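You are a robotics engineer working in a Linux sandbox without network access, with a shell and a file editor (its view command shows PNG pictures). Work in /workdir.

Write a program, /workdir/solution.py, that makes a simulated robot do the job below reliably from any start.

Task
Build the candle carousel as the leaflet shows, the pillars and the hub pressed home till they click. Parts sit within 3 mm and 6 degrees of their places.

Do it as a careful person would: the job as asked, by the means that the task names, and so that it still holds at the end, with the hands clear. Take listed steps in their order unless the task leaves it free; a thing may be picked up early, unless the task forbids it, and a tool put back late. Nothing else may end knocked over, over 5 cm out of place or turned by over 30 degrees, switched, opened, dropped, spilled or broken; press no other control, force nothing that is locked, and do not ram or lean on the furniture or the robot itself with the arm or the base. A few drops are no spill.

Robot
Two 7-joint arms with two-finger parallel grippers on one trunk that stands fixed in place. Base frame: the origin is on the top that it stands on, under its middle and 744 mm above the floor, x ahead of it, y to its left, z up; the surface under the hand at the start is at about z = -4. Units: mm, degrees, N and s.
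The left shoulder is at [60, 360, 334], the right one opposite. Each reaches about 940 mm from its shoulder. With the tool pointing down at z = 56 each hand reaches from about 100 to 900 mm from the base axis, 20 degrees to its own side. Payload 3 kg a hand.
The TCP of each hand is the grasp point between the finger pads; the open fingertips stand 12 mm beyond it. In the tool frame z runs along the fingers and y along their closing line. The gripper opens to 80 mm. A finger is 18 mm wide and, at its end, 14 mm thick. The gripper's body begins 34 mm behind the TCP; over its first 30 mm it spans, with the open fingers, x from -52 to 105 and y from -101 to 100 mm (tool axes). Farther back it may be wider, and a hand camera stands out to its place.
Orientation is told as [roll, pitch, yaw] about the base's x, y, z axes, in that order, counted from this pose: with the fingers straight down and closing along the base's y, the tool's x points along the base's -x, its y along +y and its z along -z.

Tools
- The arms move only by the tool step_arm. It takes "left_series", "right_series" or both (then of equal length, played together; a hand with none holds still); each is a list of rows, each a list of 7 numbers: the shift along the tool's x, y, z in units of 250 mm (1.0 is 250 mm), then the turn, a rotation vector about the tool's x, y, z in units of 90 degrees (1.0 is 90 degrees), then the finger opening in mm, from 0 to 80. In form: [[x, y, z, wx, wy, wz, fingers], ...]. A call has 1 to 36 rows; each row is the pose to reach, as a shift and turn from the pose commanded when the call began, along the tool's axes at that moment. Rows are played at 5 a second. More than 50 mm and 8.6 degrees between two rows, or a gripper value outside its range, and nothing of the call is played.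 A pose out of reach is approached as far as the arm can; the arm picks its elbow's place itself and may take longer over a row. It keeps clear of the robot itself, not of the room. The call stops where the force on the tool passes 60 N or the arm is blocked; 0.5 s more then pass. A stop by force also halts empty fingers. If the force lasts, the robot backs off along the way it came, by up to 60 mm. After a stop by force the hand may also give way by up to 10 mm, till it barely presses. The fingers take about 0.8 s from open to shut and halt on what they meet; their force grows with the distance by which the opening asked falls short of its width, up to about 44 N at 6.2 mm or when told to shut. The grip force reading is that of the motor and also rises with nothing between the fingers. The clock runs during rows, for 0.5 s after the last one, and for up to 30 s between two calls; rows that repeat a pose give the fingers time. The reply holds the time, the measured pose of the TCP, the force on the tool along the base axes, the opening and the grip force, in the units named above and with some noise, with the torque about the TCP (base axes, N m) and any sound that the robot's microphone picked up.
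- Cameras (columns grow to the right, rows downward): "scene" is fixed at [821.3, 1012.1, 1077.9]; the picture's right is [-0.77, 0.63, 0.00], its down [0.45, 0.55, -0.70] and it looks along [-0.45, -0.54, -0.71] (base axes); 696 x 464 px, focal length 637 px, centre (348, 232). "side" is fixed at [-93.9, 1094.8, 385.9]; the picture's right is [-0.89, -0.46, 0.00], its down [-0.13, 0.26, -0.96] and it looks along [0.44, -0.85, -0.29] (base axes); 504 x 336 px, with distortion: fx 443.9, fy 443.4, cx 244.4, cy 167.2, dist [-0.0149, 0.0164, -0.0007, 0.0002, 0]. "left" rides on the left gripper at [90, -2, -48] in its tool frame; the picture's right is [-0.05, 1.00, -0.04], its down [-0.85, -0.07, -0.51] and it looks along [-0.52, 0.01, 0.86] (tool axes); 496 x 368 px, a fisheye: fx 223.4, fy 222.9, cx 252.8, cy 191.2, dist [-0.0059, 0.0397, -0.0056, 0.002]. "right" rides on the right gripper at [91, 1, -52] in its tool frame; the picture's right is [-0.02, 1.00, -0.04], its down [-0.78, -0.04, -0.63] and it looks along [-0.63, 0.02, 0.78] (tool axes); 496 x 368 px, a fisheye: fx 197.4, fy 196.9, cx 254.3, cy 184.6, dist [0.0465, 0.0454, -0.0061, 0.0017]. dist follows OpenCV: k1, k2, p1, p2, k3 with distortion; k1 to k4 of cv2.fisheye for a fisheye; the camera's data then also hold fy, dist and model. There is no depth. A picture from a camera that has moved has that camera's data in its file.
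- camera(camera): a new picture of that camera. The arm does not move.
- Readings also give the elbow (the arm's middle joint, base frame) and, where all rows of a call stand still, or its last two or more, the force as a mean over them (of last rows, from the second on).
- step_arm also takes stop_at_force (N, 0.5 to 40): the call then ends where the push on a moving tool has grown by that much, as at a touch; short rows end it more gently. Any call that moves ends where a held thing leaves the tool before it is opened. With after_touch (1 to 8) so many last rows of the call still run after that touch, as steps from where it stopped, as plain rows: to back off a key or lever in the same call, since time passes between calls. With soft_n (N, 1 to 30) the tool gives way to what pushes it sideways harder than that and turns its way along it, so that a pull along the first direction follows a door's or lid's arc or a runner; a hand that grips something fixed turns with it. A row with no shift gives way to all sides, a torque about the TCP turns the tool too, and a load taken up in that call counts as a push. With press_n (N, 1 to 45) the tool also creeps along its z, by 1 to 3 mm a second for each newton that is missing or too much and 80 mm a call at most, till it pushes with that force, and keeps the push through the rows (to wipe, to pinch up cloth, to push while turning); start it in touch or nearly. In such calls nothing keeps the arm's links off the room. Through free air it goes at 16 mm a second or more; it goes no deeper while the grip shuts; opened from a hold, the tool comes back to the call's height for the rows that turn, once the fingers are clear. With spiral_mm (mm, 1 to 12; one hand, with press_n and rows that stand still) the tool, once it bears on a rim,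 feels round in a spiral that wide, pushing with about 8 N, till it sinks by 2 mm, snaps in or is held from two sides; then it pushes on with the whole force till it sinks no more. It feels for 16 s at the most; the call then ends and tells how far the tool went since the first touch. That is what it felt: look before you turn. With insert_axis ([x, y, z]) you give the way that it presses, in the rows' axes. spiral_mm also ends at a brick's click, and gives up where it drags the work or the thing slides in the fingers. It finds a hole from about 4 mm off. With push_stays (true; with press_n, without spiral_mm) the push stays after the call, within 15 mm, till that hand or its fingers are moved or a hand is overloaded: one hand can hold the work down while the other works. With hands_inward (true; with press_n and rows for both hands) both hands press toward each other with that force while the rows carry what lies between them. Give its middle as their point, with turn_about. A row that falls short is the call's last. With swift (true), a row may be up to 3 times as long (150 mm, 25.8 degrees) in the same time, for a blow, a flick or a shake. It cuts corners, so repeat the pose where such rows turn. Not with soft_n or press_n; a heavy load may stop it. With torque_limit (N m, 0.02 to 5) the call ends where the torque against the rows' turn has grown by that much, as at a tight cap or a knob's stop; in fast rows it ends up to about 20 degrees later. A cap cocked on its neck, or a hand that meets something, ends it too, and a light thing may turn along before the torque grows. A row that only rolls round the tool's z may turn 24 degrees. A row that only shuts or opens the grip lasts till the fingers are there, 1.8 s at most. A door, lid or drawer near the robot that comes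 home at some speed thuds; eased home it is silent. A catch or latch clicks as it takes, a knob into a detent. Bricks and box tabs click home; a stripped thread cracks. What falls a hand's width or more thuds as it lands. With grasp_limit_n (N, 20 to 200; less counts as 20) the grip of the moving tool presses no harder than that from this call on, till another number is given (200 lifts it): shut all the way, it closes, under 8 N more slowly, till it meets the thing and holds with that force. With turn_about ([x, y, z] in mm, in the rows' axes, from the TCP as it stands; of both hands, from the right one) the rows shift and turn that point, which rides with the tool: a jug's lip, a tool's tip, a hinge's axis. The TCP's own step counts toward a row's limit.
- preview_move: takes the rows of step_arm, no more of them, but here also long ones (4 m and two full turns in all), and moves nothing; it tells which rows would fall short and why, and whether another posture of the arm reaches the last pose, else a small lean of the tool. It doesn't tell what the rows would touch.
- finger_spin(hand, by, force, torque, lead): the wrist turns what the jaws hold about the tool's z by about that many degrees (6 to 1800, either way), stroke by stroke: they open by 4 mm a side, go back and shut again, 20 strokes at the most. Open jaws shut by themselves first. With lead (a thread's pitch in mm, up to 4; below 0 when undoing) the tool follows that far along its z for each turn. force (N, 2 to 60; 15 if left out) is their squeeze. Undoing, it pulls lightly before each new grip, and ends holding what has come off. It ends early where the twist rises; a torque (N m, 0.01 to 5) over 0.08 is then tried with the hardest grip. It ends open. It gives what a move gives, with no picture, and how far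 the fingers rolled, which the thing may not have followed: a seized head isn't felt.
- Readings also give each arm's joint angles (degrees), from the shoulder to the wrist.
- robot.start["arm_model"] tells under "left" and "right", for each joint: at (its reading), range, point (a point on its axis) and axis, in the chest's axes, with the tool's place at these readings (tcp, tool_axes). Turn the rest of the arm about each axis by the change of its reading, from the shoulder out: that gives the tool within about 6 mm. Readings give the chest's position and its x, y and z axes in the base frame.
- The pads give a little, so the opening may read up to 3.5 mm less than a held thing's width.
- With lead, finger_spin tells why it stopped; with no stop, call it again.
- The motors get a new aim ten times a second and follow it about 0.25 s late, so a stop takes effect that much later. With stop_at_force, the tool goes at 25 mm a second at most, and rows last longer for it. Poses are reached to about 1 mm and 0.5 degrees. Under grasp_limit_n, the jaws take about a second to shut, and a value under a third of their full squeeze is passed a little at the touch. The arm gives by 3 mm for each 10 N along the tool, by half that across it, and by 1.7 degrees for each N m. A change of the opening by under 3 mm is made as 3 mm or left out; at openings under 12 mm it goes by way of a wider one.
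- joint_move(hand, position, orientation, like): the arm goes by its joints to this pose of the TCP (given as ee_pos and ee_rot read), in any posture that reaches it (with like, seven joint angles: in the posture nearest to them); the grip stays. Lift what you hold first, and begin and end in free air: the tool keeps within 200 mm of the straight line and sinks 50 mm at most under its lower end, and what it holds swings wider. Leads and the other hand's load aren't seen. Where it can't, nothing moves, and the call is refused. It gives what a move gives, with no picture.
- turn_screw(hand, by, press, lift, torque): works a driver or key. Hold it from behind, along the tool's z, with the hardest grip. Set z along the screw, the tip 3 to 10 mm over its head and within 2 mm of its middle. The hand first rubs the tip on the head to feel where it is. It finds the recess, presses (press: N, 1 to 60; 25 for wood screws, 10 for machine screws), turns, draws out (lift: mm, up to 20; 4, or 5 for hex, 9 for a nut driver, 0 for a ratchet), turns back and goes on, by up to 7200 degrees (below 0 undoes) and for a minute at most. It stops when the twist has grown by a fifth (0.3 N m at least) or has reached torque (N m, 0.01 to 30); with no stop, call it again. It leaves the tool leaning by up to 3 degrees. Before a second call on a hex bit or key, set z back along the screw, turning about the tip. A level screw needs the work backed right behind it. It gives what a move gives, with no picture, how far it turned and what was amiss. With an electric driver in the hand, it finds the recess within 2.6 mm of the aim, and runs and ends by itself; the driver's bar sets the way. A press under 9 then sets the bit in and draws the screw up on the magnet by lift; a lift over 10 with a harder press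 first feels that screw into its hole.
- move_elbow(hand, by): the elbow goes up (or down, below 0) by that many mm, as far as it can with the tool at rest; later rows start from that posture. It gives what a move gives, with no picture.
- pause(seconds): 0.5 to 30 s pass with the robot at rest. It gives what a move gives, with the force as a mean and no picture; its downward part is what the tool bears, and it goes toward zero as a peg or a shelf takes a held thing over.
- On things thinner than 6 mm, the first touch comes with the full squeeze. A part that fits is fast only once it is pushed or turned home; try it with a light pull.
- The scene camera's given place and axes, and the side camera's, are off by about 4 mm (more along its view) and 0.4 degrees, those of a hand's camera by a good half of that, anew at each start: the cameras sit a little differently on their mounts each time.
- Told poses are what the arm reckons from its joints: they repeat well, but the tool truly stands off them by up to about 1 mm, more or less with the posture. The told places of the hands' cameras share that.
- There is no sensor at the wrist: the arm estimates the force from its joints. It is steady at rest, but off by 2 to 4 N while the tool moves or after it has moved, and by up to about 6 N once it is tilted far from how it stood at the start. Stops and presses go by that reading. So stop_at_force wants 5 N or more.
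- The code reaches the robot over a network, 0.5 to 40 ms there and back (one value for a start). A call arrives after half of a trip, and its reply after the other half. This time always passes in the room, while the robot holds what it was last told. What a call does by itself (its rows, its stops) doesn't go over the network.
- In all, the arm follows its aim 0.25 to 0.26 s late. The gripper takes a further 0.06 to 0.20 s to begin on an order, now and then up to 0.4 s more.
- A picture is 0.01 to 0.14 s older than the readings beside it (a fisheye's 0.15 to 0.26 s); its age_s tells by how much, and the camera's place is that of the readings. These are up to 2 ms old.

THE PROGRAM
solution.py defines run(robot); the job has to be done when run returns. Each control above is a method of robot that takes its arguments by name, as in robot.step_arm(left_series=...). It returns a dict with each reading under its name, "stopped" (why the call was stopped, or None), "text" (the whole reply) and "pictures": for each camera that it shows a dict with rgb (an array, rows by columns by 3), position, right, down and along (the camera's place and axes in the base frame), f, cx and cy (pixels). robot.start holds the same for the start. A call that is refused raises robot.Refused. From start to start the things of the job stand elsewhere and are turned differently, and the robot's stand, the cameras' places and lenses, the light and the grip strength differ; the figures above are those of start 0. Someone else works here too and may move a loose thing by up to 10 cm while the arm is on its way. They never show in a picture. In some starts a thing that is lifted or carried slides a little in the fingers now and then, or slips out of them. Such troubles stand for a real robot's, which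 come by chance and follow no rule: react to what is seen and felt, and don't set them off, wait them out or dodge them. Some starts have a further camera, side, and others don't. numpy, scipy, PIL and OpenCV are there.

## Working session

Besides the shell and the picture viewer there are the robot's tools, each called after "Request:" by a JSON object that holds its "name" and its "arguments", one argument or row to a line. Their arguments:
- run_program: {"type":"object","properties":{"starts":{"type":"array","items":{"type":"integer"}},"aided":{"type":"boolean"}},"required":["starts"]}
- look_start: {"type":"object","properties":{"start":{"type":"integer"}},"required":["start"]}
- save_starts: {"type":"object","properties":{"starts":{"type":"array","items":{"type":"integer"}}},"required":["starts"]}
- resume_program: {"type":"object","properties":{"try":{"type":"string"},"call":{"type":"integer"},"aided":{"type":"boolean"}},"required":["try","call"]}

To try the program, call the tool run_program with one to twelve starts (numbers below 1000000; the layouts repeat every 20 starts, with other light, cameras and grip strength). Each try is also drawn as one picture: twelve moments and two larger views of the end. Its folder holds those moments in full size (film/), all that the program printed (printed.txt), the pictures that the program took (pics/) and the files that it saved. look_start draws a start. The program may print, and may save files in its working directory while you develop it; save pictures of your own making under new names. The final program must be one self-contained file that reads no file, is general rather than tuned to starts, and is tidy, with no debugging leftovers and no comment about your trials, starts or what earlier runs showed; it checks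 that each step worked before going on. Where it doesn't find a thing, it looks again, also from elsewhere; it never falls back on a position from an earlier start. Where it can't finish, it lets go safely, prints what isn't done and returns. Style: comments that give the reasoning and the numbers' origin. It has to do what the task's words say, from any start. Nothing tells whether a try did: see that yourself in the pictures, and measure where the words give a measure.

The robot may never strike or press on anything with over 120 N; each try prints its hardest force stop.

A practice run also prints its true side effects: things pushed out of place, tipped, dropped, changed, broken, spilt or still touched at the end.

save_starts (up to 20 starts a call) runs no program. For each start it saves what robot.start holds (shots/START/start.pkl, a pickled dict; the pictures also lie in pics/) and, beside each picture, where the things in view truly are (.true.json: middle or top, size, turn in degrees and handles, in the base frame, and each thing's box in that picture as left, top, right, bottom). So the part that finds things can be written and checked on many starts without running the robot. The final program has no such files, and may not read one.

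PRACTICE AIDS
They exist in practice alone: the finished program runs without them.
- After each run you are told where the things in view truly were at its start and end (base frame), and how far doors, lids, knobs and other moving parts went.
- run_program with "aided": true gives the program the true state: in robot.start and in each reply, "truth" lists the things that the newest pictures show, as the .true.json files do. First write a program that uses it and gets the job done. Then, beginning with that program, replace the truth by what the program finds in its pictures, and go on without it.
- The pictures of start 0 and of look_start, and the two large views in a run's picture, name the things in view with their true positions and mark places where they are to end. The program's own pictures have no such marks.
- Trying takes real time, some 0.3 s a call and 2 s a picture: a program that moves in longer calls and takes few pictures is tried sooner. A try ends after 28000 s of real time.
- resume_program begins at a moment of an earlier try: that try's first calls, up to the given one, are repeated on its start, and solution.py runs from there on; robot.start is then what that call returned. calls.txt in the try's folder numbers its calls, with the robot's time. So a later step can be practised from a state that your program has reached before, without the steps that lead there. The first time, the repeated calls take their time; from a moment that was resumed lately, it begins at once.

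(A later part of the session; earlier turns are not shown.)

Request:
{"name": "run_program", "arguments": {
  "starts": [5092,4071,41260,52281,63302,74323,85344,96365,107386,218407,329428,430449]
}}

```text
start 5092: the program ran to its end; ended at 1094 s after 950 calls; force stops 0; side effects: none; picture: runs/059_start5092/film.png
truly, at the start (base frame, mm): carousel base middle [347.0, -145.0, 14.0], turned -105.0 degrees; spindle middle [461.0, 109.0, 97.0], turned -92.0 degrees; carousel disc middle [275.0, 127.0, 13.0], turned 75.0 degrees; fir tree middle [223.0, 246.0, 26.0], turned -178.0 degrees; toadstool middle [229.0, 302.0, 19.0], turned 136.0 degrees; wooden bell middle [298.0, 257.0, 20.0], turned -122.0 degrees; three-armed crown middle [380.0, -325.0, 9.0], turned -168.0 degrees; vane middle [281.0, -578.0, 20.0], turned -76.0 degrees; vane middle [326.0, -567.0, 20.0], turned -76.0 degrees; vane middle [372.0, -556.0, 20.0], turned -76.0 degrees; vane middle [417.0, -544.0, 20.0], turned -76.0 degrees; vane middle [462.0, -533.0, 20.0], turned -76.0 degrees; vane middle [507.0, -522.0, 20.0], turned -76.0 degrees; small red candle middle [375.0, 248.0, 31.0], turned -92.0 degrees; small red candle middle [374.0, 204.0, 31.0], turned -179.0 degrees; small red candle middle [372.0, 159.0, 31.0], turned -164.0 degrees
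truly, at the end (base frame, mm): carousel base middle [347.0, -145.0, 14.0], turned -105.0 degrees; spindle middle [348.0, -145.0, 113.0], turned -126.0 degrees; carousel disc middle [348.0, -145.0, 56.0], turned -105.0 degrees; fir tree middle [316.0, -137.0, 75.0], turned -14.0 degrees; toadstool middle [356.0, -177.0, 68.0], turned 60.0 degrees; wooden bell middle [371.0, -122.0, 69.0], turned 43.0 degrees; three-armed crown middle [336.0, -158.0, 179.0], turned -135.0 degrees; vane middle [334.0, -203.0, 235.0], turned -104.0 degrees; vane middle [363.0, -86.0, 234.0], turned 76.0 degrees; vane middle [291.0, -161.0, 235.0], turned -164.0 degrees; vane middle [392.0, -186.0, 234.0], turned -44.0 degrees; vane middle [406.0, -128.0, 234.0], turned 16.0 degrees; vane middle [305.0, -103.0, 235.0], turned 136.0 degrees; small red candle middle [367.0, -216.0, 47.0], turned 12.0 degrees; small red candle middle [275.0, -126.0, 47.0], turned 118.0 degrees; small red candle middle [400.0, -92.0, 47.0], turned -60.0 degrees

start 4071: the program ran to its end; ended at 1156 s after 989 calls; force stops 0; side effects: none; picture: runs/059_start4071/film.png
truly, at the start (base frame, mm): carousel base middle [292.0, 6.0, 19.0], turned -56.0 degrees; spindle middle [450.0, 229.0, 103.0], turned -84.0 degrees; carousel disc middle [238.0, 236.0, 18.0], turned 77.0 degrees; fir tree middle [194.0, 299.0, 31.0], turned 100.0 degrees; toadstool middle [243.0, 348.0, 25.0], turned 46.0 degrees; wooden bell middle [210.0, 407.0, 26.0], turned 171.0 degrees; three-armed crown middle [462.0, -297.0, 22.0], turned 91.0 degrees; vane middle [266.0, -424.0, 25.0], turned -92.0 degrees; vane middle [313.0, -426.0, 25.0], turned -92.0 degrees; vane middle [360.0, -428.0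, 25.0], turned -92.0 degrees; vane middle [406.0, -430.0, 25.0], turned -92.0 degrees; vane middle [453.0, -432.0, 25.0], turned -92.0 degrees; vane middle [500.0, -434.0, 25.0], turned -92.0 degrees; small red candle middle [345.0, 350.0, 37.0], turned 69.0 degrees; small red candle middle [350.0, 305.0, 37.0], turned -65.0 degrees; small red candle middle [354.0, 261.0, 37.0], turned -138.0 degrees
truly, at the end (base frame, mm): carousel base middle [293.0, 5.0, 19.0], turned -56.0 degrees; spindle middle [293.0, 5.0, 119.0], turned -127.0 degrees; carousel disc middle [293.0, 5.0, 62.0], turned 64.0 degrees; fir tree middle [323.0, -9.0, 81.0], turned 86.0 degrees; toadstool middle [291.0, 37.0, 74.0], turned -140.0 degrees; wooden bell middle [265.0, -14.0, 75.0], turned 23.0 degrees; three-armed crown middle [278.0, 13.0, 185.0], turned 154.0 degrees; vane middle [234.0, 2.0, 242.0], turned -178.0 degrees; vane middle [266.0, -49.0, 241.0], turned -118.0 degrees; vane middle [323.0, 58.0, 241.0], turned 62.0 degrees; vane middle [326.0, -47.0, 241.0], turned -58.0 degrees; vane middle [262.0, 56.0, 242.0], turned 122.0 degrees; vane middle [355.0, 7.0, 241.0], turned 2.0 degrees; small red candle middle [231.0, -37.0, 52.0], turned -41.0 degrees; small red candle middle [288.0, 80.0, 52.0], turned 163.0 degrees; small red candle middle [360.0, -28.0, 52.0], turned -115.0 degrees

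start 41260: the program ran to its end; ended at 1266 s after 1007 calls; force stops 0; side effects: none; picture: runs/059_start41260/film.png
truly, at the start (base frame, mm): carousel base middle [362.0, 183.0, 17.0], turned -105.0 degrees; spindle middle [481.0, 424.0, 100.0], turned -81.0 degrees; carousel disc middle [292.0, 418.0, 16.0], turned -76.0 degrees; fir tree middle [227.0, 486.0, 29.0], turned -48.0 degrees; toadstool middle [205.0, 581.0, 23.0], turned 109.0 degrees; wooden bell middle [306.0, 544.0, 24.0], turned 148.0 degrees; three-armed crown middle [416.0, -66.0, 19.0], turned 76.0 degrees; vane middle [229.0, -225.0, 23.0], turned -95.0 degrees; vane middle [275.0, -229.0, 23.0], turned -95.0 degrees; vane middle [321.0, -234.0, 23.0], turned -95.0 degrees; vane middle [367.0, -238.0, 23.0], turned -95.0 degrees; vane middle [413.0, -242.0, 23.0], turned -95.0 degrees; vane middle [459.0, -247.0, 23.0], turned -95.0 degrees; small red candle middle [352.0, 531.0, 34.0], turned -41.0 degrees; small red candle middle [351.0, 491.0, 34.0], turned -1.0 degrees; small red candle middle [363.0, 449.0, 34.0], turned 20.0 degrees
truly, at the end (base frame, mm): carousel base middle [292.0, 195.0, 17.0], turned -106.0 degrees; spindle middle [293.0, 195.0, 116.0], turned -130.0 degrees; carousel disc middle [293.0, 195.0, 60.0], turned -107.0 degrees; fir tree middle [262.0, 205.0, 78.0], turned 145.0 degrees; toadstool middle [300.0, 164.0, 72.0], turned -57.0 degrees; wooden bell middle [317.0, 217.0, 73.0], turned 35.0 degrees; three-armed crown middle [309.0, 190.0, 181.0], turned -16.0 degrees; vane middle [351.0, 211.0, 237.0], turned 15.0 degrees; vane middle [277.0, 138.0, 237.0], turned -105.0 degrees; vane middle [251.0, 238.0, 237.0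], turned 135.0 degrees; vane middle [308.0, 253.0, 237.0], turned 75.0 degrees; vane middle [335.0, 153.0, 237.0], turned -45.0 degrees; vane middle [235.0, 180.0, 237.0], turned -165.0 degrees; small red candle middle [345.0, 247.0, 50.0], turned -150.0 degrees; small red candle middle [221.0, 215.0, 50.0], turned -28.0 degrees; small red candle middle [311.0, 123.0, 50.0], turned -6.0 degrees

start 52281: the program ran to its end; ended at 1137 s after 979 calls; force stops 0; side effects: none; picture: runs/059_start52281/film.png
truly, at the start (base frame, mm): carousel base middle [349.0, 32.0, 19.0], turned -66.0 degrees; spindle middle [457.0, 291.0, 104.0], turned -97.0 degrees; carousel disc middle [264.0, 338.0, 18.0], turned 39.0 degrees; fir tree middle [227.0, 449.0, 31.0], turned 107.0 degrees; toadstool middle [273.0, 480.0, 24.0], turned 172.0 degrees; wooden bell middle [250.0, 515.0, 25.0], turned -97.0 degrees; three-armed crown middle [387.0, -227.0, 23.0], turned -99.0 degrees; vane middle [189.0, -323.0, 25.0], turned -99.0 degrees; vane middle [236.0, -330.0, 25.0], turned -99.0 degrees; vane middle [283.0, -337.0, 25.0], turned -99.0 degrees; vane middle [330.0, -344.0, 25.0], turned -99.0 degrees; vane middle [377.0, -351.0, 25.0], turned -99.0 degrees; vane middle [424.0, -358.0, 25.0], turned -99.0 degrees; small red candle middle [380.0, 440.0, 36.0], turned -97.0 degrees; small red candle middle [349.0, 406.0, 36.0], turned -52.0 degrees; small red candle middle [357.0, 326.0, 36.0], turned 5.0 degrees
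truly, at the end (base frame, mm): carousel base middle [349.0, 32.0, 19.0], turned -66.0 degrees; spindle middle [350.0, 32.0, 120.0], turned -127.0 degrees; carousel disc middle [350.0, 31.0, 62.0], turned 174.0 degrees; fir tree middle [353.0, 65.0, 81.0], turned 142.0 degrees; toadstool middle [319.0, 18.0, 75.0], turned -19.0 degrees; wooden bell middle [377.0, 11.0, 76.0], turned 161.0 degrees; three-armed crown middle [366.0, 39.0, 188.0], turned 24.0 degrees; vane middle [385.0, 84.0, 244.0], turned 56.0 degrees; vane middle [289.0, 37.0, 245.0], turned 176.0 degrees; vane middle [324.0, 88.0, 245.0], turned 116.0 degrees; vane middle [412.0, 29.0, 244.0], turned -4.0 degrees; vane middle [317.0, -18.0, 245.0], turned -124.0 degrees; vane middle [378.0, -23.0, 245.0], turned -64.0 degrees; small red candle middle [358.0, 108.0, 52.0], turned -13.0 degrees; small red candle middle [280.0, 1.0, 52.0], turned 177.0 degrees; small red candle middle [411.0, -13.0, 52.0], turned 4.0 degrees

start 63302: the program ran to its end; ended at 1175 s after 999 calls; force stops 0; side effects: none; picture: runs/059_start63302/film.png
truly, at the start (base frame, mm): carousel base middle [368.0, 30.0, 20.0], turned -81.0 degrees; spindle middle [478.0, 236.0, 106.0], turned -87.0 degrees; carousel disc middle [292.0, 244.0, 19.0], turned -8.0 degrees; fir tree middle [250.0, 397.0, 33.0], turned -27.0 degrees; toadstool middle [241.0, 318.0, 26.0], turned 119.0 degrees; wooden bell middle [299.0, 367.0, 27.0], turned 170.0 degrees; three-armed crown middle [471.0, -229.0, 25.0], turned -90.0 degrees; vane middle [290.0, -355.0, 27.0], turned -90.0 degrees; vane middle [338.0, -354.0, 27.0], turned -90.0 degrees; vane middle [386.0, -354.0, 27.0], turned -90.0 degrees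; vane middle [433.0, -354.0, 27.0], turned -90.0 degrees; vane middle [481.0, -354.0, 27.0], turned -90.0 degrees; vane middle [529.0, -353.0, 27.0], turned -90.0 degrees; small red candle middle [383.0, 371.0, 38.0], turned -171.0 degrees; small red candle middle [361.0, 337.0, 38.0], turned 164.0 degrees; small red candle middle [388.0, 280.0, 38.0], turned 102.0 degrees
truly, at the end (base frame, mm): carousel base middle [368.0, 30.0, 20.0], turned -81.0 degrees; spindle middle [368.0, 29.0, 122.0], turned -112.0 degrees; carousel disc middle [367.0, 29.0, 64.0], turned -81.0 degrees; fir tree middle [334.0, 24.0, 83.0], turned 121.0 degrees; toadstool middle [389.0, 3.0, 76.0], turned 67.0 degrees; wooden bell middle [379.0, 61.0, 78.0], turned -168.0 degrees; three-armed crown middle [362.0, 13.0, 190.0], turned -111.0 degrees; vane middle [320.0, -9.0, 247.0], turned -142.0 degrees; vane middle [361.0, 90.0, 247.0], turned 98.0 degrees; vane middle [312.0, 52.0, 247.0], turned 158.0 degrees; vane middle [417.0, 67.0, 247.0], turned 38.0 degrees; vane middle [377.0, -32.0, 246.0], turned -82.0 degrees; vane middle [426.0, 6.0, 246.0], turned -22.0 degrees; small red candle middle [292.0, 18.0, 54.0], turned -150.0 degrees; small red candle middle [395.0, 101.0, 54.0], turned -68.0 degrees; small red candle middle [416.0, -29.0, 54.0], turned 52.0 degrees

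start 74323: the program ran to its end; ended at 1238 s after 1036 calls; force stops 1, the hardest at 60 N; side effects: none; picture: runs/059_start74323/film.png
truly, at the start (base frame, mm): carousel base middle [327.0, 5.0, 16.0], turned -105.0 degrees; spindle middle [485.0, 197.0, 99.0], turned -85.0 degrees; carousel disc middle [288.0, 190.0, 15.0], turned 21.0 degrees; fir tree middle [264.0, 276.0, 28.0], turned 85.0 degrees; toadstool middle [217.0, 385.0, 21.0], turned 19.0 degrees; wooden bell middle [308.0, 334.0, 22.0], turned -125.0 degrees; three-armed crown middle [436.0, -254.0, 20.0], turned -15.0 degrees; vane middle [260.0, -456.0, 22.0], turned -81.0 degrees; vane middle [307.0, -449.0, 22.0], turned -81.0 degrees; vane middle [353.0, -442.0, 22.0], turned -81.0 degrees; vane middle [399.0, -435.0, 22.0], turned -81.0 degrees; vane middle [445.0, -428.0, 22.0], turned -81.0 degrees; vane middle [491.0, -421.0, 22.0], turned -81.0 degrees; small red candle middle [381.0, 325.0, 33.0], turned -85.0 degrees; small red candle middle [385.0, 280.0, 33.0], turned 59.0 degrees; small red candle middle [389.0, 236.0, 33.0], turned 96.0 degrees
truly, at the end (base frame, mm): carousel base middle [327.0, 5.0, 16.0], turned -105.0 degrees; spindle middle [327.0, 5.0, 115.0], turned -108.0 degrees; carousel disc middle [327.0, 4.0, 59.0], turned 134.0 degrees; fir tree middle [350.0, 27.0, 77.0], turned 159.0 degrees; toadstool middle [295.0, 13.0, 71.0], turned 142.0 degrees; wooden bell middle [335.0, -27.0, 72.0], turned 101.0 degrees; three-armed crown middle [344.0, 1.0, 182.0], turned -15.0 degrees; vane middle [314.0, -52.0, 238.0], turned -103.0 degrees; vane middle [341.0, 65.0, 237.0], turned 77.0 degrees; vane middle [372.0, -35.0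, 238.0], turned -43.0 degrees; vane middle [270.0, -11.0, 238.0], turned -163.0 degrees; vane middle [284.0, 48.0, 237.0], turned 137.0 degrees; vane middle [386.0, 24.0, 237.0], turned 17.0 degrees; small red candle middle [254.0, 24.0, 49.0], turned -173.0 degrees; small red candle middle [346.0, -68.0, 49.0], turned 55.0 degrees; small red candle middle [380.0, 57.0, 49.0], turned -168.0 degrees

start 85344: the program ran to its end; ended at 1090 s after 948 calls; force stops 0; side effects: none; picture: runs/059_start85344/film.png
truly, at the start (base frame, mm): carousel base middle [349.0, -104.0, 18.0], turned -54.0 degrees; spindle middle [510.0, 120.0, 102.0], turned -94.0 degrees; carousel disc middle [329.0, 153.0, 18.0], turned -173.0 degrees; fir tree middle [362.0, 276.0, 31.0], turned 59.0 degrees; toadstool middle [314.0, 224.0, 24.0], turned -159.0 degrees; wooden bell middle [303.0, 300.0, 25.0], turned 143.0 degrees; three-armed crown middle [437.0, -325.0, 19.0], turned 143.0 degrees; vane middle [219.0, -476.0, 25.0], turned -105.0 degrees; vane middle [264.0, -488.0, 25.0], turned -105.0 degrees; vane middle [309.0, -500.0, 25.0], turned -105.0 degrees; vane middle [354.0, -512.0, 25.0], turned -105.0 degrees; vane middle [399.0, -524.0, 25.0], turned -105.0 degrees; vane middle [444.0, -537.0, 25.0], turned -105.0 degrees; small red candle middle [448.0, 241.0, 36.0], turned 105.0 degrees; small red candle middle [425.0, 215.0, 36.0], turned 123.0 degrees; small red candle middle [437.0, 147.0, 36.0], turned 17.0 degrees
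truly, at the end (base frame, mm): carousel base middle [349.0, -104.0, 18.0], turned -53.0 degrees; spindle middle [349.0, -104.0, 118.0], turned -127.0 degrees; carousel disc middle [349.0, -104.0, 61.0], turned 179.0 degrees; fir tree middle [350.0, -71.0, 80.0], turned 125.0 degrees; toadstool middle [321.0, -119.0, 74.0], turned 118.0 degrees; wooden bell middle [378.0, -121.0, 75.0], turned 46.0 degrees; three-armed crown middle [333.0, -97.0, 184.0], turned 157.0 degrees; vane middle [380.0, -154.0, 241.0], turned -59.0 degrees; vane middle [289.0, -104.0, 240.0], turned -179.0 degrees; vane middle [320.0, -155.0, 241.0], turned -119.0 degrees; vane middle [319.0, -51.0, 240.0], turned 121.0 degrees; vane middle [379.0, -50.0, 240.0], turned 61.0 degrees; vane middle [410.0, -102.0, 240.0], turned 1.0 degrees; small red candle middle [341.0, -30.0, 52.0], turned -1.0 degrees; small red candle middle [418.0, -134.0, 52.0], turned -103.0 degrees; small red candle middle [290.0, -149.0, 52.0], turned -151.0 degrees

start 96365: the program ran to its end; ended at 1198 s after 1017 calls; force stops 0; side effects: none; picture: runs/059_start96365/film.png
truly, at the start (base frame, mm): carousel base middle [355.0, -36.0, 16.0], turned -109.0 degrees; spindle middle [470.0, 148.0, 101.0], turned -96.0 degrees; carousel disc middle [282.0, 203.0, 15.0], turned 4.0 degrees; fir tree middle [327.0, 305.0, 28.0], turned 1.0 degrees; toadstool middle [251.0, 288.0, 22.0], turned -153.0 degrees; wooden bell middle [244.0, 371.0, 23.0], turned -140.0 degrees; three-armed crown middle [403.0, -296.0, 20.0], turned -96.0 degrees; vane middle [199.0, -390.0, 22.0], turned -103.0 degrees; vane middle [245.0, -401.0, 22.0], turned -103.0 degrees; vane middle [291.0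, -411.0, 22.0], turned -103.0 degrees; vane middle [337.0, -422.0, 23.0], turned -103.0 degrees; vane middle [383.0, -433.0, 22.0], turned -103.0 degrees; vane middle [428.0, -444.0, 22.0], turned -103.0 degrees; small red candle middle [395.0, 294.0, 34.0], turned 71.0 degrees; small red candle middle [390.0, 249.0, 34.0], turned 83.0 degrees; small red candle middle [374.0, 177.0, 34.0], turned 5.0 degrees
truly, at the end (base frame, mm): carousel base middle [356.0, -37.0, 16.0], turned -109.0 degrees; spindle middle [356.0, -36.0, 117.0], turned -126.0 degrees; carousel disc middle [356.0, -37.0, 60.0], turned 131.0 degrees; fir tree middle [381.0, -15.0, 78.0], turned 42.0 degrees; toadstool middle [325.0, -27.0, 72.0], turned -9.0 degrees; wooden bell middle [363.0, -69.0, 73.0], turned 136.0 degrees; three-armed crown middle [343.0, -48.0, 184.0], turned -139.0 degrees; vane middle [396.0, -83.0, 240.0], turned -50.0 degrees; vane middle [317.0, 10.0, 241.0], turned 130.0 degrees; vane middle [417.0, -25.0, 240.0], turned 10.0 degrees; vane middle [377.0, 22.0, 240.0], turned 70.0 degrees; vane middle [336.0, -94.0, 241.0], turned -110.0 degrees; vane middle [296.0, -47.0, 241.0], turned -170.0 degrees; small red candle middle [370.0, -111.0, 50.0], turned 161.0 degrees; small red candle middle [413.0, 13.0, 50.0], turned -138.0 degrees; small red candle middle [285.0, -12.0, 50.0], turned -27.0 degrees

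start 107386: the program ran to its end; ended at 1117 s after 959 calls; force stops 0; side effects: none; picture: runs/059_start107386/film.png
truly, at the start (base frame, mm): carousel base middle [302.0, 40.0, 18.0], turned -74.0 degrees; spindle middle [467.0, 222.0, 104.0], turned -90.0 degrees; carousel disc middle [261.0, 242.0, 17.0], turned 22.0 degrees; fir tree middle [307.0, 369.0, 31.0], turned -128.0 degrees; toadstool middle [247.0, 323.0, 24.0], turned -1.0 degrees; wooden bell middle [223.0, 421.0, 25.0], turned 6.0 degrees; three-armed crown middle [354.0, -256.0, 22.0], turned -67.0 degrees; vane middle [248.0, -459.0, 25.0], turned -69.0 degrees; vane middle [293.0, -441.0, 25.0], turned -69.0 degrees; vane middle [337.0, -424.0, 25.0], turned -69.0 degrees; vane middle [382.0, -406.0, 25.0], turned -69.0 degrees; vane middle [427.0, -389.0, 25.0], turned -69.0 degrees; vane middle [472.0, -372.0, 25.0], turned -69.0 degrees; small red candle middle [346.0, 367.0, 36.0], turned -148.0 degrees; small red candle middle [372.0, 314.0, 36.0], turned -140.0 degrees; small red candle middle [372.0, 268.0, 36.0], turned 19.0 degrees
truly, at the end (base frame, mm): carousel base middle [303.0, 40.0, 18.0], turned -74.0 degrees; spindle middle [303.0, 41.0, 121.0], turned -127.0 degrees; carousel disc middle [303.0, 41.0, 62.0], turned 45.0 degrees; fir tree middle [327.0, 18.0, 82.0], turned 145.0 degrees; toadstool middle [312.0, 73.0, 75.0], turned 38.0 degrees; wooden bell middle [270.0, 33.0, 76.0], turned -131.0 degrees; three-armed crown middle [299.0, 24.0, 189.0], turned -104.0 degrees; vane middle [320.0, -18.0, 247.0], turned -75.0 degrees; vane middle [244.0, 58.0, 247.0], turned 165.0 degrees; vane middle [260.0, -2.0, 247.0], turned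 -135.0 degrees; vane middle [287.0, 102.0, 246.0], turned 105.0 degrees; vane middle [364.0, 26.0, 247.0], turned -15.0 degrees; vane middle [347.0, 87.0, 246.0], turned 45.0 degrees; small red candle middle [229.0, 19.0, 52.0], turned 48.0 degrees; small red candle middle [323.0, 115.0, 52.0], turned 6.0 degrees; small red candle middle [358.0, -14.0, 52.0], turned 23.0 degrees

start 218407: the program ran to its end; ended at 1295 s after 1087 calls; force stops 0; side effects: none; picture: runs/059_start218407/film.png
truly, at the start (base frame, mm): carousel base middle [397.0, -70.0, 21.0], turned -80.0 degrees; spindle middle [419.0, 125.0, 105.0], turned -101.0 degrees; carousel disc middle [225.0, 180.0, 20.0], turned -114.0 degrees; fir tree middle [287.0, 284.0, 33.0], turned 80.0 degrees; toadstool middle [203.0, 252.0, 26.0], turned -99.0 degrees; wooden bell middle [236.0, 333.0, 27.0], turned 6.0 degrees; three-armed crown middle [398.0, -365.0, 25.0], turned 114.0 degrees; vane middle [224.0, -525.0, 27.0], turned -97.0 degrees; vane middle [271.0, -531.0, 27.0], turned -97.0 degrees; vane middle [318.0, -537.0, 27.0], turned -97.0 degrees; vane middle [364.0, -542.0, 27.0], turned -97.0 degrees; vane middle [411.0, -548.0, 27.0], turned -97.0 degrees; vane middle [458.0, -554.0, 27.0], turned -97.0 degrees; small red candle middle [353.0, 275.0, 38.0], turned 106.0 degrees; small red candle middle [345.0, 230.0, 38.0], turned -170.0 degrees; small red candle middle [336.0, 186.0, 38.0], turned 95.0 degrees
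truly, at the end (base frame, mm): carousel base middle [396.0, -69.0, 21.0], turned -80.0 degrees; spindle middle [397.0, -69.0, 121.0], turned -130.0 degrees; carousel disc middle [397.0, -69.0, 64.0], turned -74.0 degrees; fir tree middle [365.0, -79.0, 83.0], turned -71.0 degrees; toadstool middle [421.0, -92.0, 76.0], turned -166.0 degrees; wooden bell middle [404.0, -37.0, 77.0], turned 57.0 degrees; three-armed crown middle [391.0, -85.0, 188.0], turned -110.0 degrees; vane middle [348.0, -105.0, 245.0], turned -143.0 degrees; vane middle [340.0, -45.0, 245.0], turned 157.0 degrees; vane middle [404.0, -129.0, 245.0], turned -83.0 degrees; vane middle [445.0, -31.0, 245.0], turned 37.0 degrees; vane middle [389.0, -7.0, 244.0], turned 97.0 degrees; vane middle [453.0, -92.0, 245.0], turned -23.0 degrees; small red candle middle [322.0, -82.0, 54.0], turned 55.0 degrees; small red candle middle [422.0, 1.0, 54.0], turned 7.0 degrees; small red candle middle [445.0, -127.0, 54.0], turned -147.0 degrees

start 329428: the program ran to its end; ended at 1096 s after 943 calls; force stops 0; side effects: none; picture: runs/059_start329428/film.png
truly, at the start (base frame, mm): carousel base middle [394.0, -54.0, 16.0], turned -122.0 degrees; spindle middle [473.0, 208.0, 105.0], turned -91.0 degrees; carousel disc middle [278.0, 226.0, 15.0], turned -2.0 degrees; fir tree middle [278.0, 390.0, 29.0], turned -32.0 degrees; toadstool middle [248.0, 428.0, 22.0], turned -21.0 degrees; wooden bell middle [220.0, 338.0, 23.0], turned -2.0 degrees; three-armed crown middle [423.0, -290.0, 20.0], turned 86.0 degrees; vane middle [227.0, -424.0, 23.0], turned -92.0 degrees; vane middle [276.0, -426.0, 23.0], turned -92.0 degrees; vane middle [326.0, -428.0, 23.0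], turned -92.0 degrees; vane middle [375.0, -430.0, 23.0], turned -92.0 degrees; vane middle [425.0, -432.0, 23.0], turned -92.0 degrees; vane middle [474.0, -435.0, 23.0], turned -92.0 degrees; small red candle middle [361.0, 364.0, 35.0], turned 73.0 degrees; small red candle middle [362.0, 306.0, 35.0], turned -15.0 degrees; small red candle middle [383.0, 260.0, 35.0], turned 161.0 degrees
truly, at the end (base frame, mm): carousel base middle [394.0, -53.0, 16.0], turned -122.0 degrees; spindle middle [395.0, -53.0, 122.0], turned -122.0 degrees; carousel disc middle [394.0, -53.0, 62.0], turned 117.0 degrees; fir tree middle [426.0, -37.0, 81.0], turned -54.0 degrees; toadstool middle [365.0, -34.0, 75.0], turned -6.0 degrees; wooden bell middle [393.0, -88.0, 76.0], turned -99.0 degrees; three-armed crown middle [378.0, -62.0, 192.0], turned -152.0 degrees; vane middle [425.0, -109.0, 251.0], turned -63.0 degrees; vane middle [332.0, -50.0, 252.0], turned 177.0 degrees; vane middle [366.0, 4.0, 252.0], turned 117.0 degrees; vane middle [460.0, -56.0, 251.0], turned -3.0 degrees; vane middle [361.0, -106.0, 252.0], turned -123.0 degrees; vane middle [430.0, 1.0, 251.0], turned 57.0 degrees; small red candle middle [328.0, -12.0, 52.0], turned -89.0 degrees; small red candle middle [464.0, -17.0, 52.0], turned 13.0 degrees; small red candle middle [391.0, -133.0, 52.0], turned 55.0 degrees

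start 430449: the program ran to its end; ended at 1147 s after 1015 calls; force stops 0; side effects: none; picture: runs/059_start430449/film.png
truly, at the start (base frame, mm): carousel base middle [339.0, -43.0, 13.0], turned -60.0 degrees; spindle middle [474.0, 172.0, 95.0], turned -91.0 degrees; carousel disc middle [284.0, 208.0, 12.0], turned -82.0 degrees; fir tree middle [271.0, 367.0, 25.0], turned -176.0 degrees; toadstool middle [321.0, 306.0, 18.0], turned -83.0 degrees; wooden bell middle [256.0, 294.0, 19.0], turned -165.0 degrees; three-armed crown middle [420.0, -312.0, 18.0], turned -16.0 degrees; vane middle [262.0, -435.0, 19.0], turned -97.0 degrees; vane middle [308.0, -440.0, 19.0], turned -97.0 degrees; vane middle [354.0, -446.0, 19.0], turned -97.0 degrees; vane middle [400.0, -452.0, 19.0], turned -97.0 degrees; vane middle [446.0, -457.0, 19.0], turned -97.0 degrees; vane middle [492.0, -463.0, 19.0], turned -97.0 degrees; small red candle middle [386.0, 309.0, 30.0], turned 173.0 degrees; small red candle middle [385.0, 265.0, 30.0], turned 119.0 degrees; small red candle middle [404.0, 217.0, 30.0], turned -32.0 degrees
truly, at the end (base frame, mm): carousel base middle [340.0, -43.0, 13.0], turned -60.0 degrees; spindle middle [340.0, -42.0, 111.0], turned -121.0 degrees; carousel disc middle [340.0, -42.0, 55.0], turned 178.0 degrees; fir tree middle [341.0, -10.0, 74.0], turned -117.0 degrees; toadstool middle [311.0, -57.0, 68.0], turned -132.0 degrees; wooden bell middle [367.0, -60.0, 68.0], turned 174.0 degrees; three-armed crown middle [355.0, -34.0, 177.0], turned 30.0 degrees; vane middle [281.0, -41.0, 233.0], turned 179.0 degrees; vane middle [401.0, -42.0, 232.0], turned -1.0 degrees; vane middle [370.0, -93.0, 233.0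], turned -61.0 degrees; vane middle [312.0, 11.0, 232.0], turned 119.0 degrees; vane middle [310.0, -93.0, 233.0], turned -121.0 degrees; vane middle [372.0, 10.0, 232.0], turned 59.0 degrees; small red candle middle [277.0, -80.0, 46.0], turned 141.0 degrees; small red candle middle [405.0, -79.0, 46.0], turned -174.0 degrees; small red candle middle [340.0, 32.0, 46.0], turned 118.0 degrees
```

```bash
cd /workdir && dev/sum.sh 059 8 150; for d in runs/059_*; do echo -n "$(grep -c "heard: snap" $d/printed.txt) "; done; echo; grep -n -B8 -A8 "60 N\|passed\|overload" runs/059_start74323/printed.txt | cut -c1-330 | head -40
```

```text
== 059_start4071
[116 167s] !! Setback with the disc: the disc slid in the fingers
[637 749s] !! Setback with the hub: the hub left the fingers
[989 1156s] !! The carousel is built.
[989 1156s] RETURNED
== 059_start5092
[950 1094s] !! The carousel is built.
[950 1094s] RETURNED
== 059_start41260
[70 114s] !! The base is not where it was.
[211 302s] !! side disc agr 0.91 n 448 tcp [-0.2 -0. -0.6] rot [-0.3 -0. 0.1] foot [-0.2 -0. -0.6] w 14.9 
[782 990s] !! The tray is not where it was.
[788 1000s] !! Setback with the vane: something was moved
[1007 1266s] !! The carousel is built.
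[1007 1266s] RETURNED
== 059_start52281
[979 1137s] !! The carousel is built.
[979 1137s] RETURNED
== 059_start63302
[999 1175s] !! The carousel is built.
[999 1175s] RETURNED
== 059_start74323
[649 792s] !! side crown agr 0.96 n 445 tcp [-0. -0.6 4.5] rot [-0.5 -0.2 -1.8] foot [-0.1 -0.3 4.5] w 23.2 
[669 814s] !! side crown agr 0.96 n 450 tcp [-0.4 0.2 0.5] rot [0.2 0. 0.1] foot [-0.4 0.1 0.5] w 23.2 
[809 964s] !! side vane agr 0.79 n 203 tcp [ 0.1 -0.4 2.5] rot [-0. -1.1 0.8] foot [-0.5 -0.1 2.9] w 10.3 
[920 1092s] !! side vane agr 0.93 n 196 tcp [-0.6 0. 2.2] rot [ 0.7 2.9 -0.1] foot [ 1.1 -0.4 1.3] w 9.9 
[1036 1238s] !! The carousel is built.
[1036 1238s] RETURNED
== 059_start85344
[69 112s] !! Setback with the spindle: a close look calls for another plan
[948 1090s] !! The carousel is built.
[948 1090s] RETURNED
== 059_start96365
[267 358s] !! Setback with the toadstool or tree: the tree slid in the fingers
[838 985s] !! side vane agr 0.94 n 187 tcp [-0.2 -0.1 0.5] rot [ 0.4 -0.1 0.2] foot [-0.2 -0.3 0.5] w 10.4 
[1017 1198s] !! The carousel is built.
[1017 1198s] RETURNED
== 059_start107386
[734 850s] !! side vane agr 0.76 n 183 tcp [-0.4 0.2 0.6] rot [ 0.3 -0.5 -0.9] foot [-0.7 -0.2 0.7] w 10.4 
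[959 1118s] !! The carousel is built.
[959 1118s] RETURNED
== 059_start218407
[118 173s] !! Setback with the disc: the disc left the fingers
[353 477s] !! Setback with the tree: joint_move was refused: it found no way there; nothing moved
[633 785s] !! side pillar agr 0.93 n 221 tcp [-0.6 0.3 17.6] rot [-0.2 0.9 -0. ] foot [ 1.6 0.7 17.6] w 15.0 
[633 785s] !! Setback with the pillar: a close look calls for another plan
[679 838s] !! Setback with the crown: the crown left the fingers
[1087 1295s] !! The carousel is built.
[1087 1295s] RETURNED
== 059_start329428
[128 191s] !! side disc agr 0.93 n 595 tcp [ 0.4 -0.3 7.2] rot [ -0.1 -0.8 -10.6] foot [-0.1 -0.2 7.2] w 15.4 
[943 1096s] !! The carousel is built.
[943 1096s] RETURNED
== 059_start430449
[132 193s] !! The disc is not where it was.
[140 204s] !! Setback with the disc: something was moved
[1015 1147s] !! The carousel is built.
[1015 1147s] RETURNED
4 4 4 4 4 4 4 4 4 4 4 4 
52-[174 247s]   width 15.6 exp 16.0
53-[174 247s] PLACE disc right [277. -45.  64.] yaw 52 tilt 0 cost 0.2 q [ 55.   5.   0. 159.  -1.  16.   4.] cpu 46
54-[179 254s]   held disc agr 0.98 n 383 tcp [0.4 0.7 0.2] rot [ 0.1 -0.5 -0.1] foot [0.2 0.6 0.2] w 15.6 
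55-[179 254s]   sight base agr 0.96 n 223 d [-0.7 -0.6 -0. ] rot [-0.   0.  -0.4]  
56-[185 258s]   held disc agr 0.98 n 383 tcp [ 0.  0. -0.] rot [-0.   0.1 -0.1] foot [ 0.  0. -0.] w 15.6 
57-[185 258s]   sight base agr 0.95 n 523 d [ 0.1 -0.1 -0.1] rot [-0.   0.   0.1]  
58-[190 262s] >> step_arm stopped in row 2 (right hand): the force on the tool changed by as much as was asked; the commanded pose now lies on the row's line, as far along as the tool got []
59-[191 263s]   feel miss [-0.4  0.2  1. ] dF [-1.5 -1.5  4.1]
60:[192 264s] >> step_arm stopped in row 1 (right hand): the force on the tool passed its limit at 60 N (the readings are from after the stop); the commanded pose is now the measured one []
61-[195 266s]   sight base agr 0.96 n 276 d [-0.  -0.1 -0. ] rot [-0.  0. -0.]  
62-[195 266s]   check disc agr 0.98 n 431 in seat [-0.3  0.8 -0.6] lean 0.4 yaw -0.2 
63-[198 273s] PICK disc left [277. -45.  58.] yaw -75 tilt 71 cost 5.3 q [ 66.  50.  -0.  86.  -9. 115.  -7.] cpu 49
64-[204 283s]   sight base agr 0.96 n 265 d [1.6 0.2 0. ] rot [0.  0.  0.4]  
65-[204 283s]   sight disc agr 0.88 n 94 d [ 1.   0.1 -0.2] rot [-0.1 -0.4  0.1] in seat [-0.8  0.4 -0.2] lean 0.4 yaw -0.2 
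66-[206 286s]   feel miss [ 0.2  0.1 -0.9] dF [0.  0.2 0.1]
67-[208 287s]   sight base agr 0.98 n 603 d [0.2 0.1 0.1] rot [ 0. -0.  0.]  
68-[208 287s]   sight disc agr 0.93 n 361 d [-0.   0.  -0.2] rot [-0.1  0.1 -0.1] in seat [-1.1  0.4 -0.4] lean 0.4 yaw -0.2 
```

```bash
cd /workdir && python3 dev/calls.py 059_start74323 right 184 197 | cut -c1-200; python3 - <<'EOF'
import pickle
L=pickle.load(open('/workdir/runs/059_start74323/log.pkl','rb'))
print(L[192][1]); print(L[192][2]['text'])
EOF
rm -f v/a.png; python3 dev/pics.py 059_start74323:179,185,195; grep -c "passed its limit" runs/0[45]*/printed.txt | grep -v ":0"
```

```text
184 pause 277.0 -44.7 71.6 F -0.9 0.6 -1.1 w 15.6 q 52 8 3 158 -2 14 6 
186 step_ 278.0 -45.0 66.7 F -2.0 0.1 -0.3 w 15.6 q 52 10 3 158 -2 13 6 [-0.0, -0.5, 5.4]
187 step_ 277.0 -44.7 66.4 F -1.6 -0.1 -0.1 w 15.6 q 52 10 3 158 -2 13 6 [0.3, 0.5, 0.5]
188 step_ 278.0 -45.1 66.3 F -1.2 -0.1 -0.3 w 15.6 q 52 10 3 158 -2 13 6 [-0.0, -0.5, 0.2]
189 step_ 276.3 -45.5 66.1 F -1.3 0.2 -0.6 w 15.6 q 52 10 3 158 -2 13 6 [0.2, 0.5, 0.1]
190 step_ 278.1 -45.1 63.2 F -2.9 -0.1 0.5 w 15.6 q 52 10 3 158 -3 13 6 [-1.1, -0.5, 3.9] stopped in row 2 (right hand): the force on the tool changed by as much as was asked; the commanded pose now l
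191 step_ 277.0 -44.8 63.2 F -2.8 -1.3 3.5 w 15.6 q 52 10 3 158 -3 12 6 [0.4, 0.6, 1.0]
192 step_ 276.8 -44.9 63.5 F -3.0 -0.1 0.7 w 31.5 q 52 10 3 158 -3 12 6 [0.0, 0.0, 0.0] stops so far: 1, the hardest at 60 N stopped in row 1 (right hand): the force on the tool passed its limit at 60
193 step_ 276.7 -44.9 108.4 F -2.0 0.0 -0.5 w 31.5 q 51 1 5 159 0 20 4 [0.2, 0.0, -45.0] stops so far: 1, the hardest at 60 N
194 pause 276.8 -44.6 108.4 F -1.3 -0.1 -0.9 w 31.5 q 51 1 5 159 0 20 4  stops so far: 1, the hardest at 60 N
196 step_ 275.9 -45.1 228.4 F -1.5 0.7 -1.0 w 31.5 q 51 -20 5 156 2 43 3 [1.1, 0.5, -119.7] stops so far: 1, the hardest at 60 N
197 joint 460.6 -377.9 346.3 F -1.9 0.1 -0.7 w 31.5 q -5 -26 2 143 1 63 1  stops so far: 1, the hardest at 60 N
{'right_series': [[0.0, 0.0, 0.0, 0.0, 0.0, 0.0, 31.6], [0.0, 0.0, 0.0, 0.0, 0.0, 0.0, 31.6]]}
clock: 263.8
left_ee_pos: [240.0, 689.9, 470.5]
left_ee_rot: [0.3, 0.0, 60.0]
left_wrist_force: [1.5, 0.4, 1.8]
left_mean force: [1.45, 0.21, 1.89]
left_ft_torque: [0.02, 0.1, -0.04]
left_gripper_width: 21.7
left_gripper_force: 0.1
left_joint angles: [-60.4, -33.2, -0.7, 130.4, -0.6, 82.7, -0.8]
left_elbow: [8.1, 270.0, 644.1]
right_ee_pos: [276.8, -44.9, 63.5]
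right_ee_rot: [0.0, 0.3, 51.1]
right_wrist_force: [-3.0, -0.1, 0.7]
right_mean force: [-3.55, -2.03, 6.35]
right_ft_torque: [-0.14, -0.15, -0.01]
right_gripper_width: 31.5
right_gripper_force: 0.0
right_joint angles: [51.8, 10.2, 3.1, 158.1, -2.7, 12.0, 6.3]
right_elbow: [141.0, -249.0, 629.8]
right joints allow a turn about the tool's z of: [160.0, -260.0]
chest position: [-0.2, 0.0, 334.0]
chest axes: [[1.0, 0.0, 0.0], [0.0, 1.0, 0.0], [0.0, 0.0, 1.0]]
stops so far: 1, the hardest at 60 N
stopped in row 1 (right hand): the force on the tool passed its limit at 60 N (the readings are from after the stop); the commanded pose is now the measured one
runs/047_start59/printed.txt:1
runs/048_start70/printed.txt:10
runs/059_start74323/printed.txt:1
```

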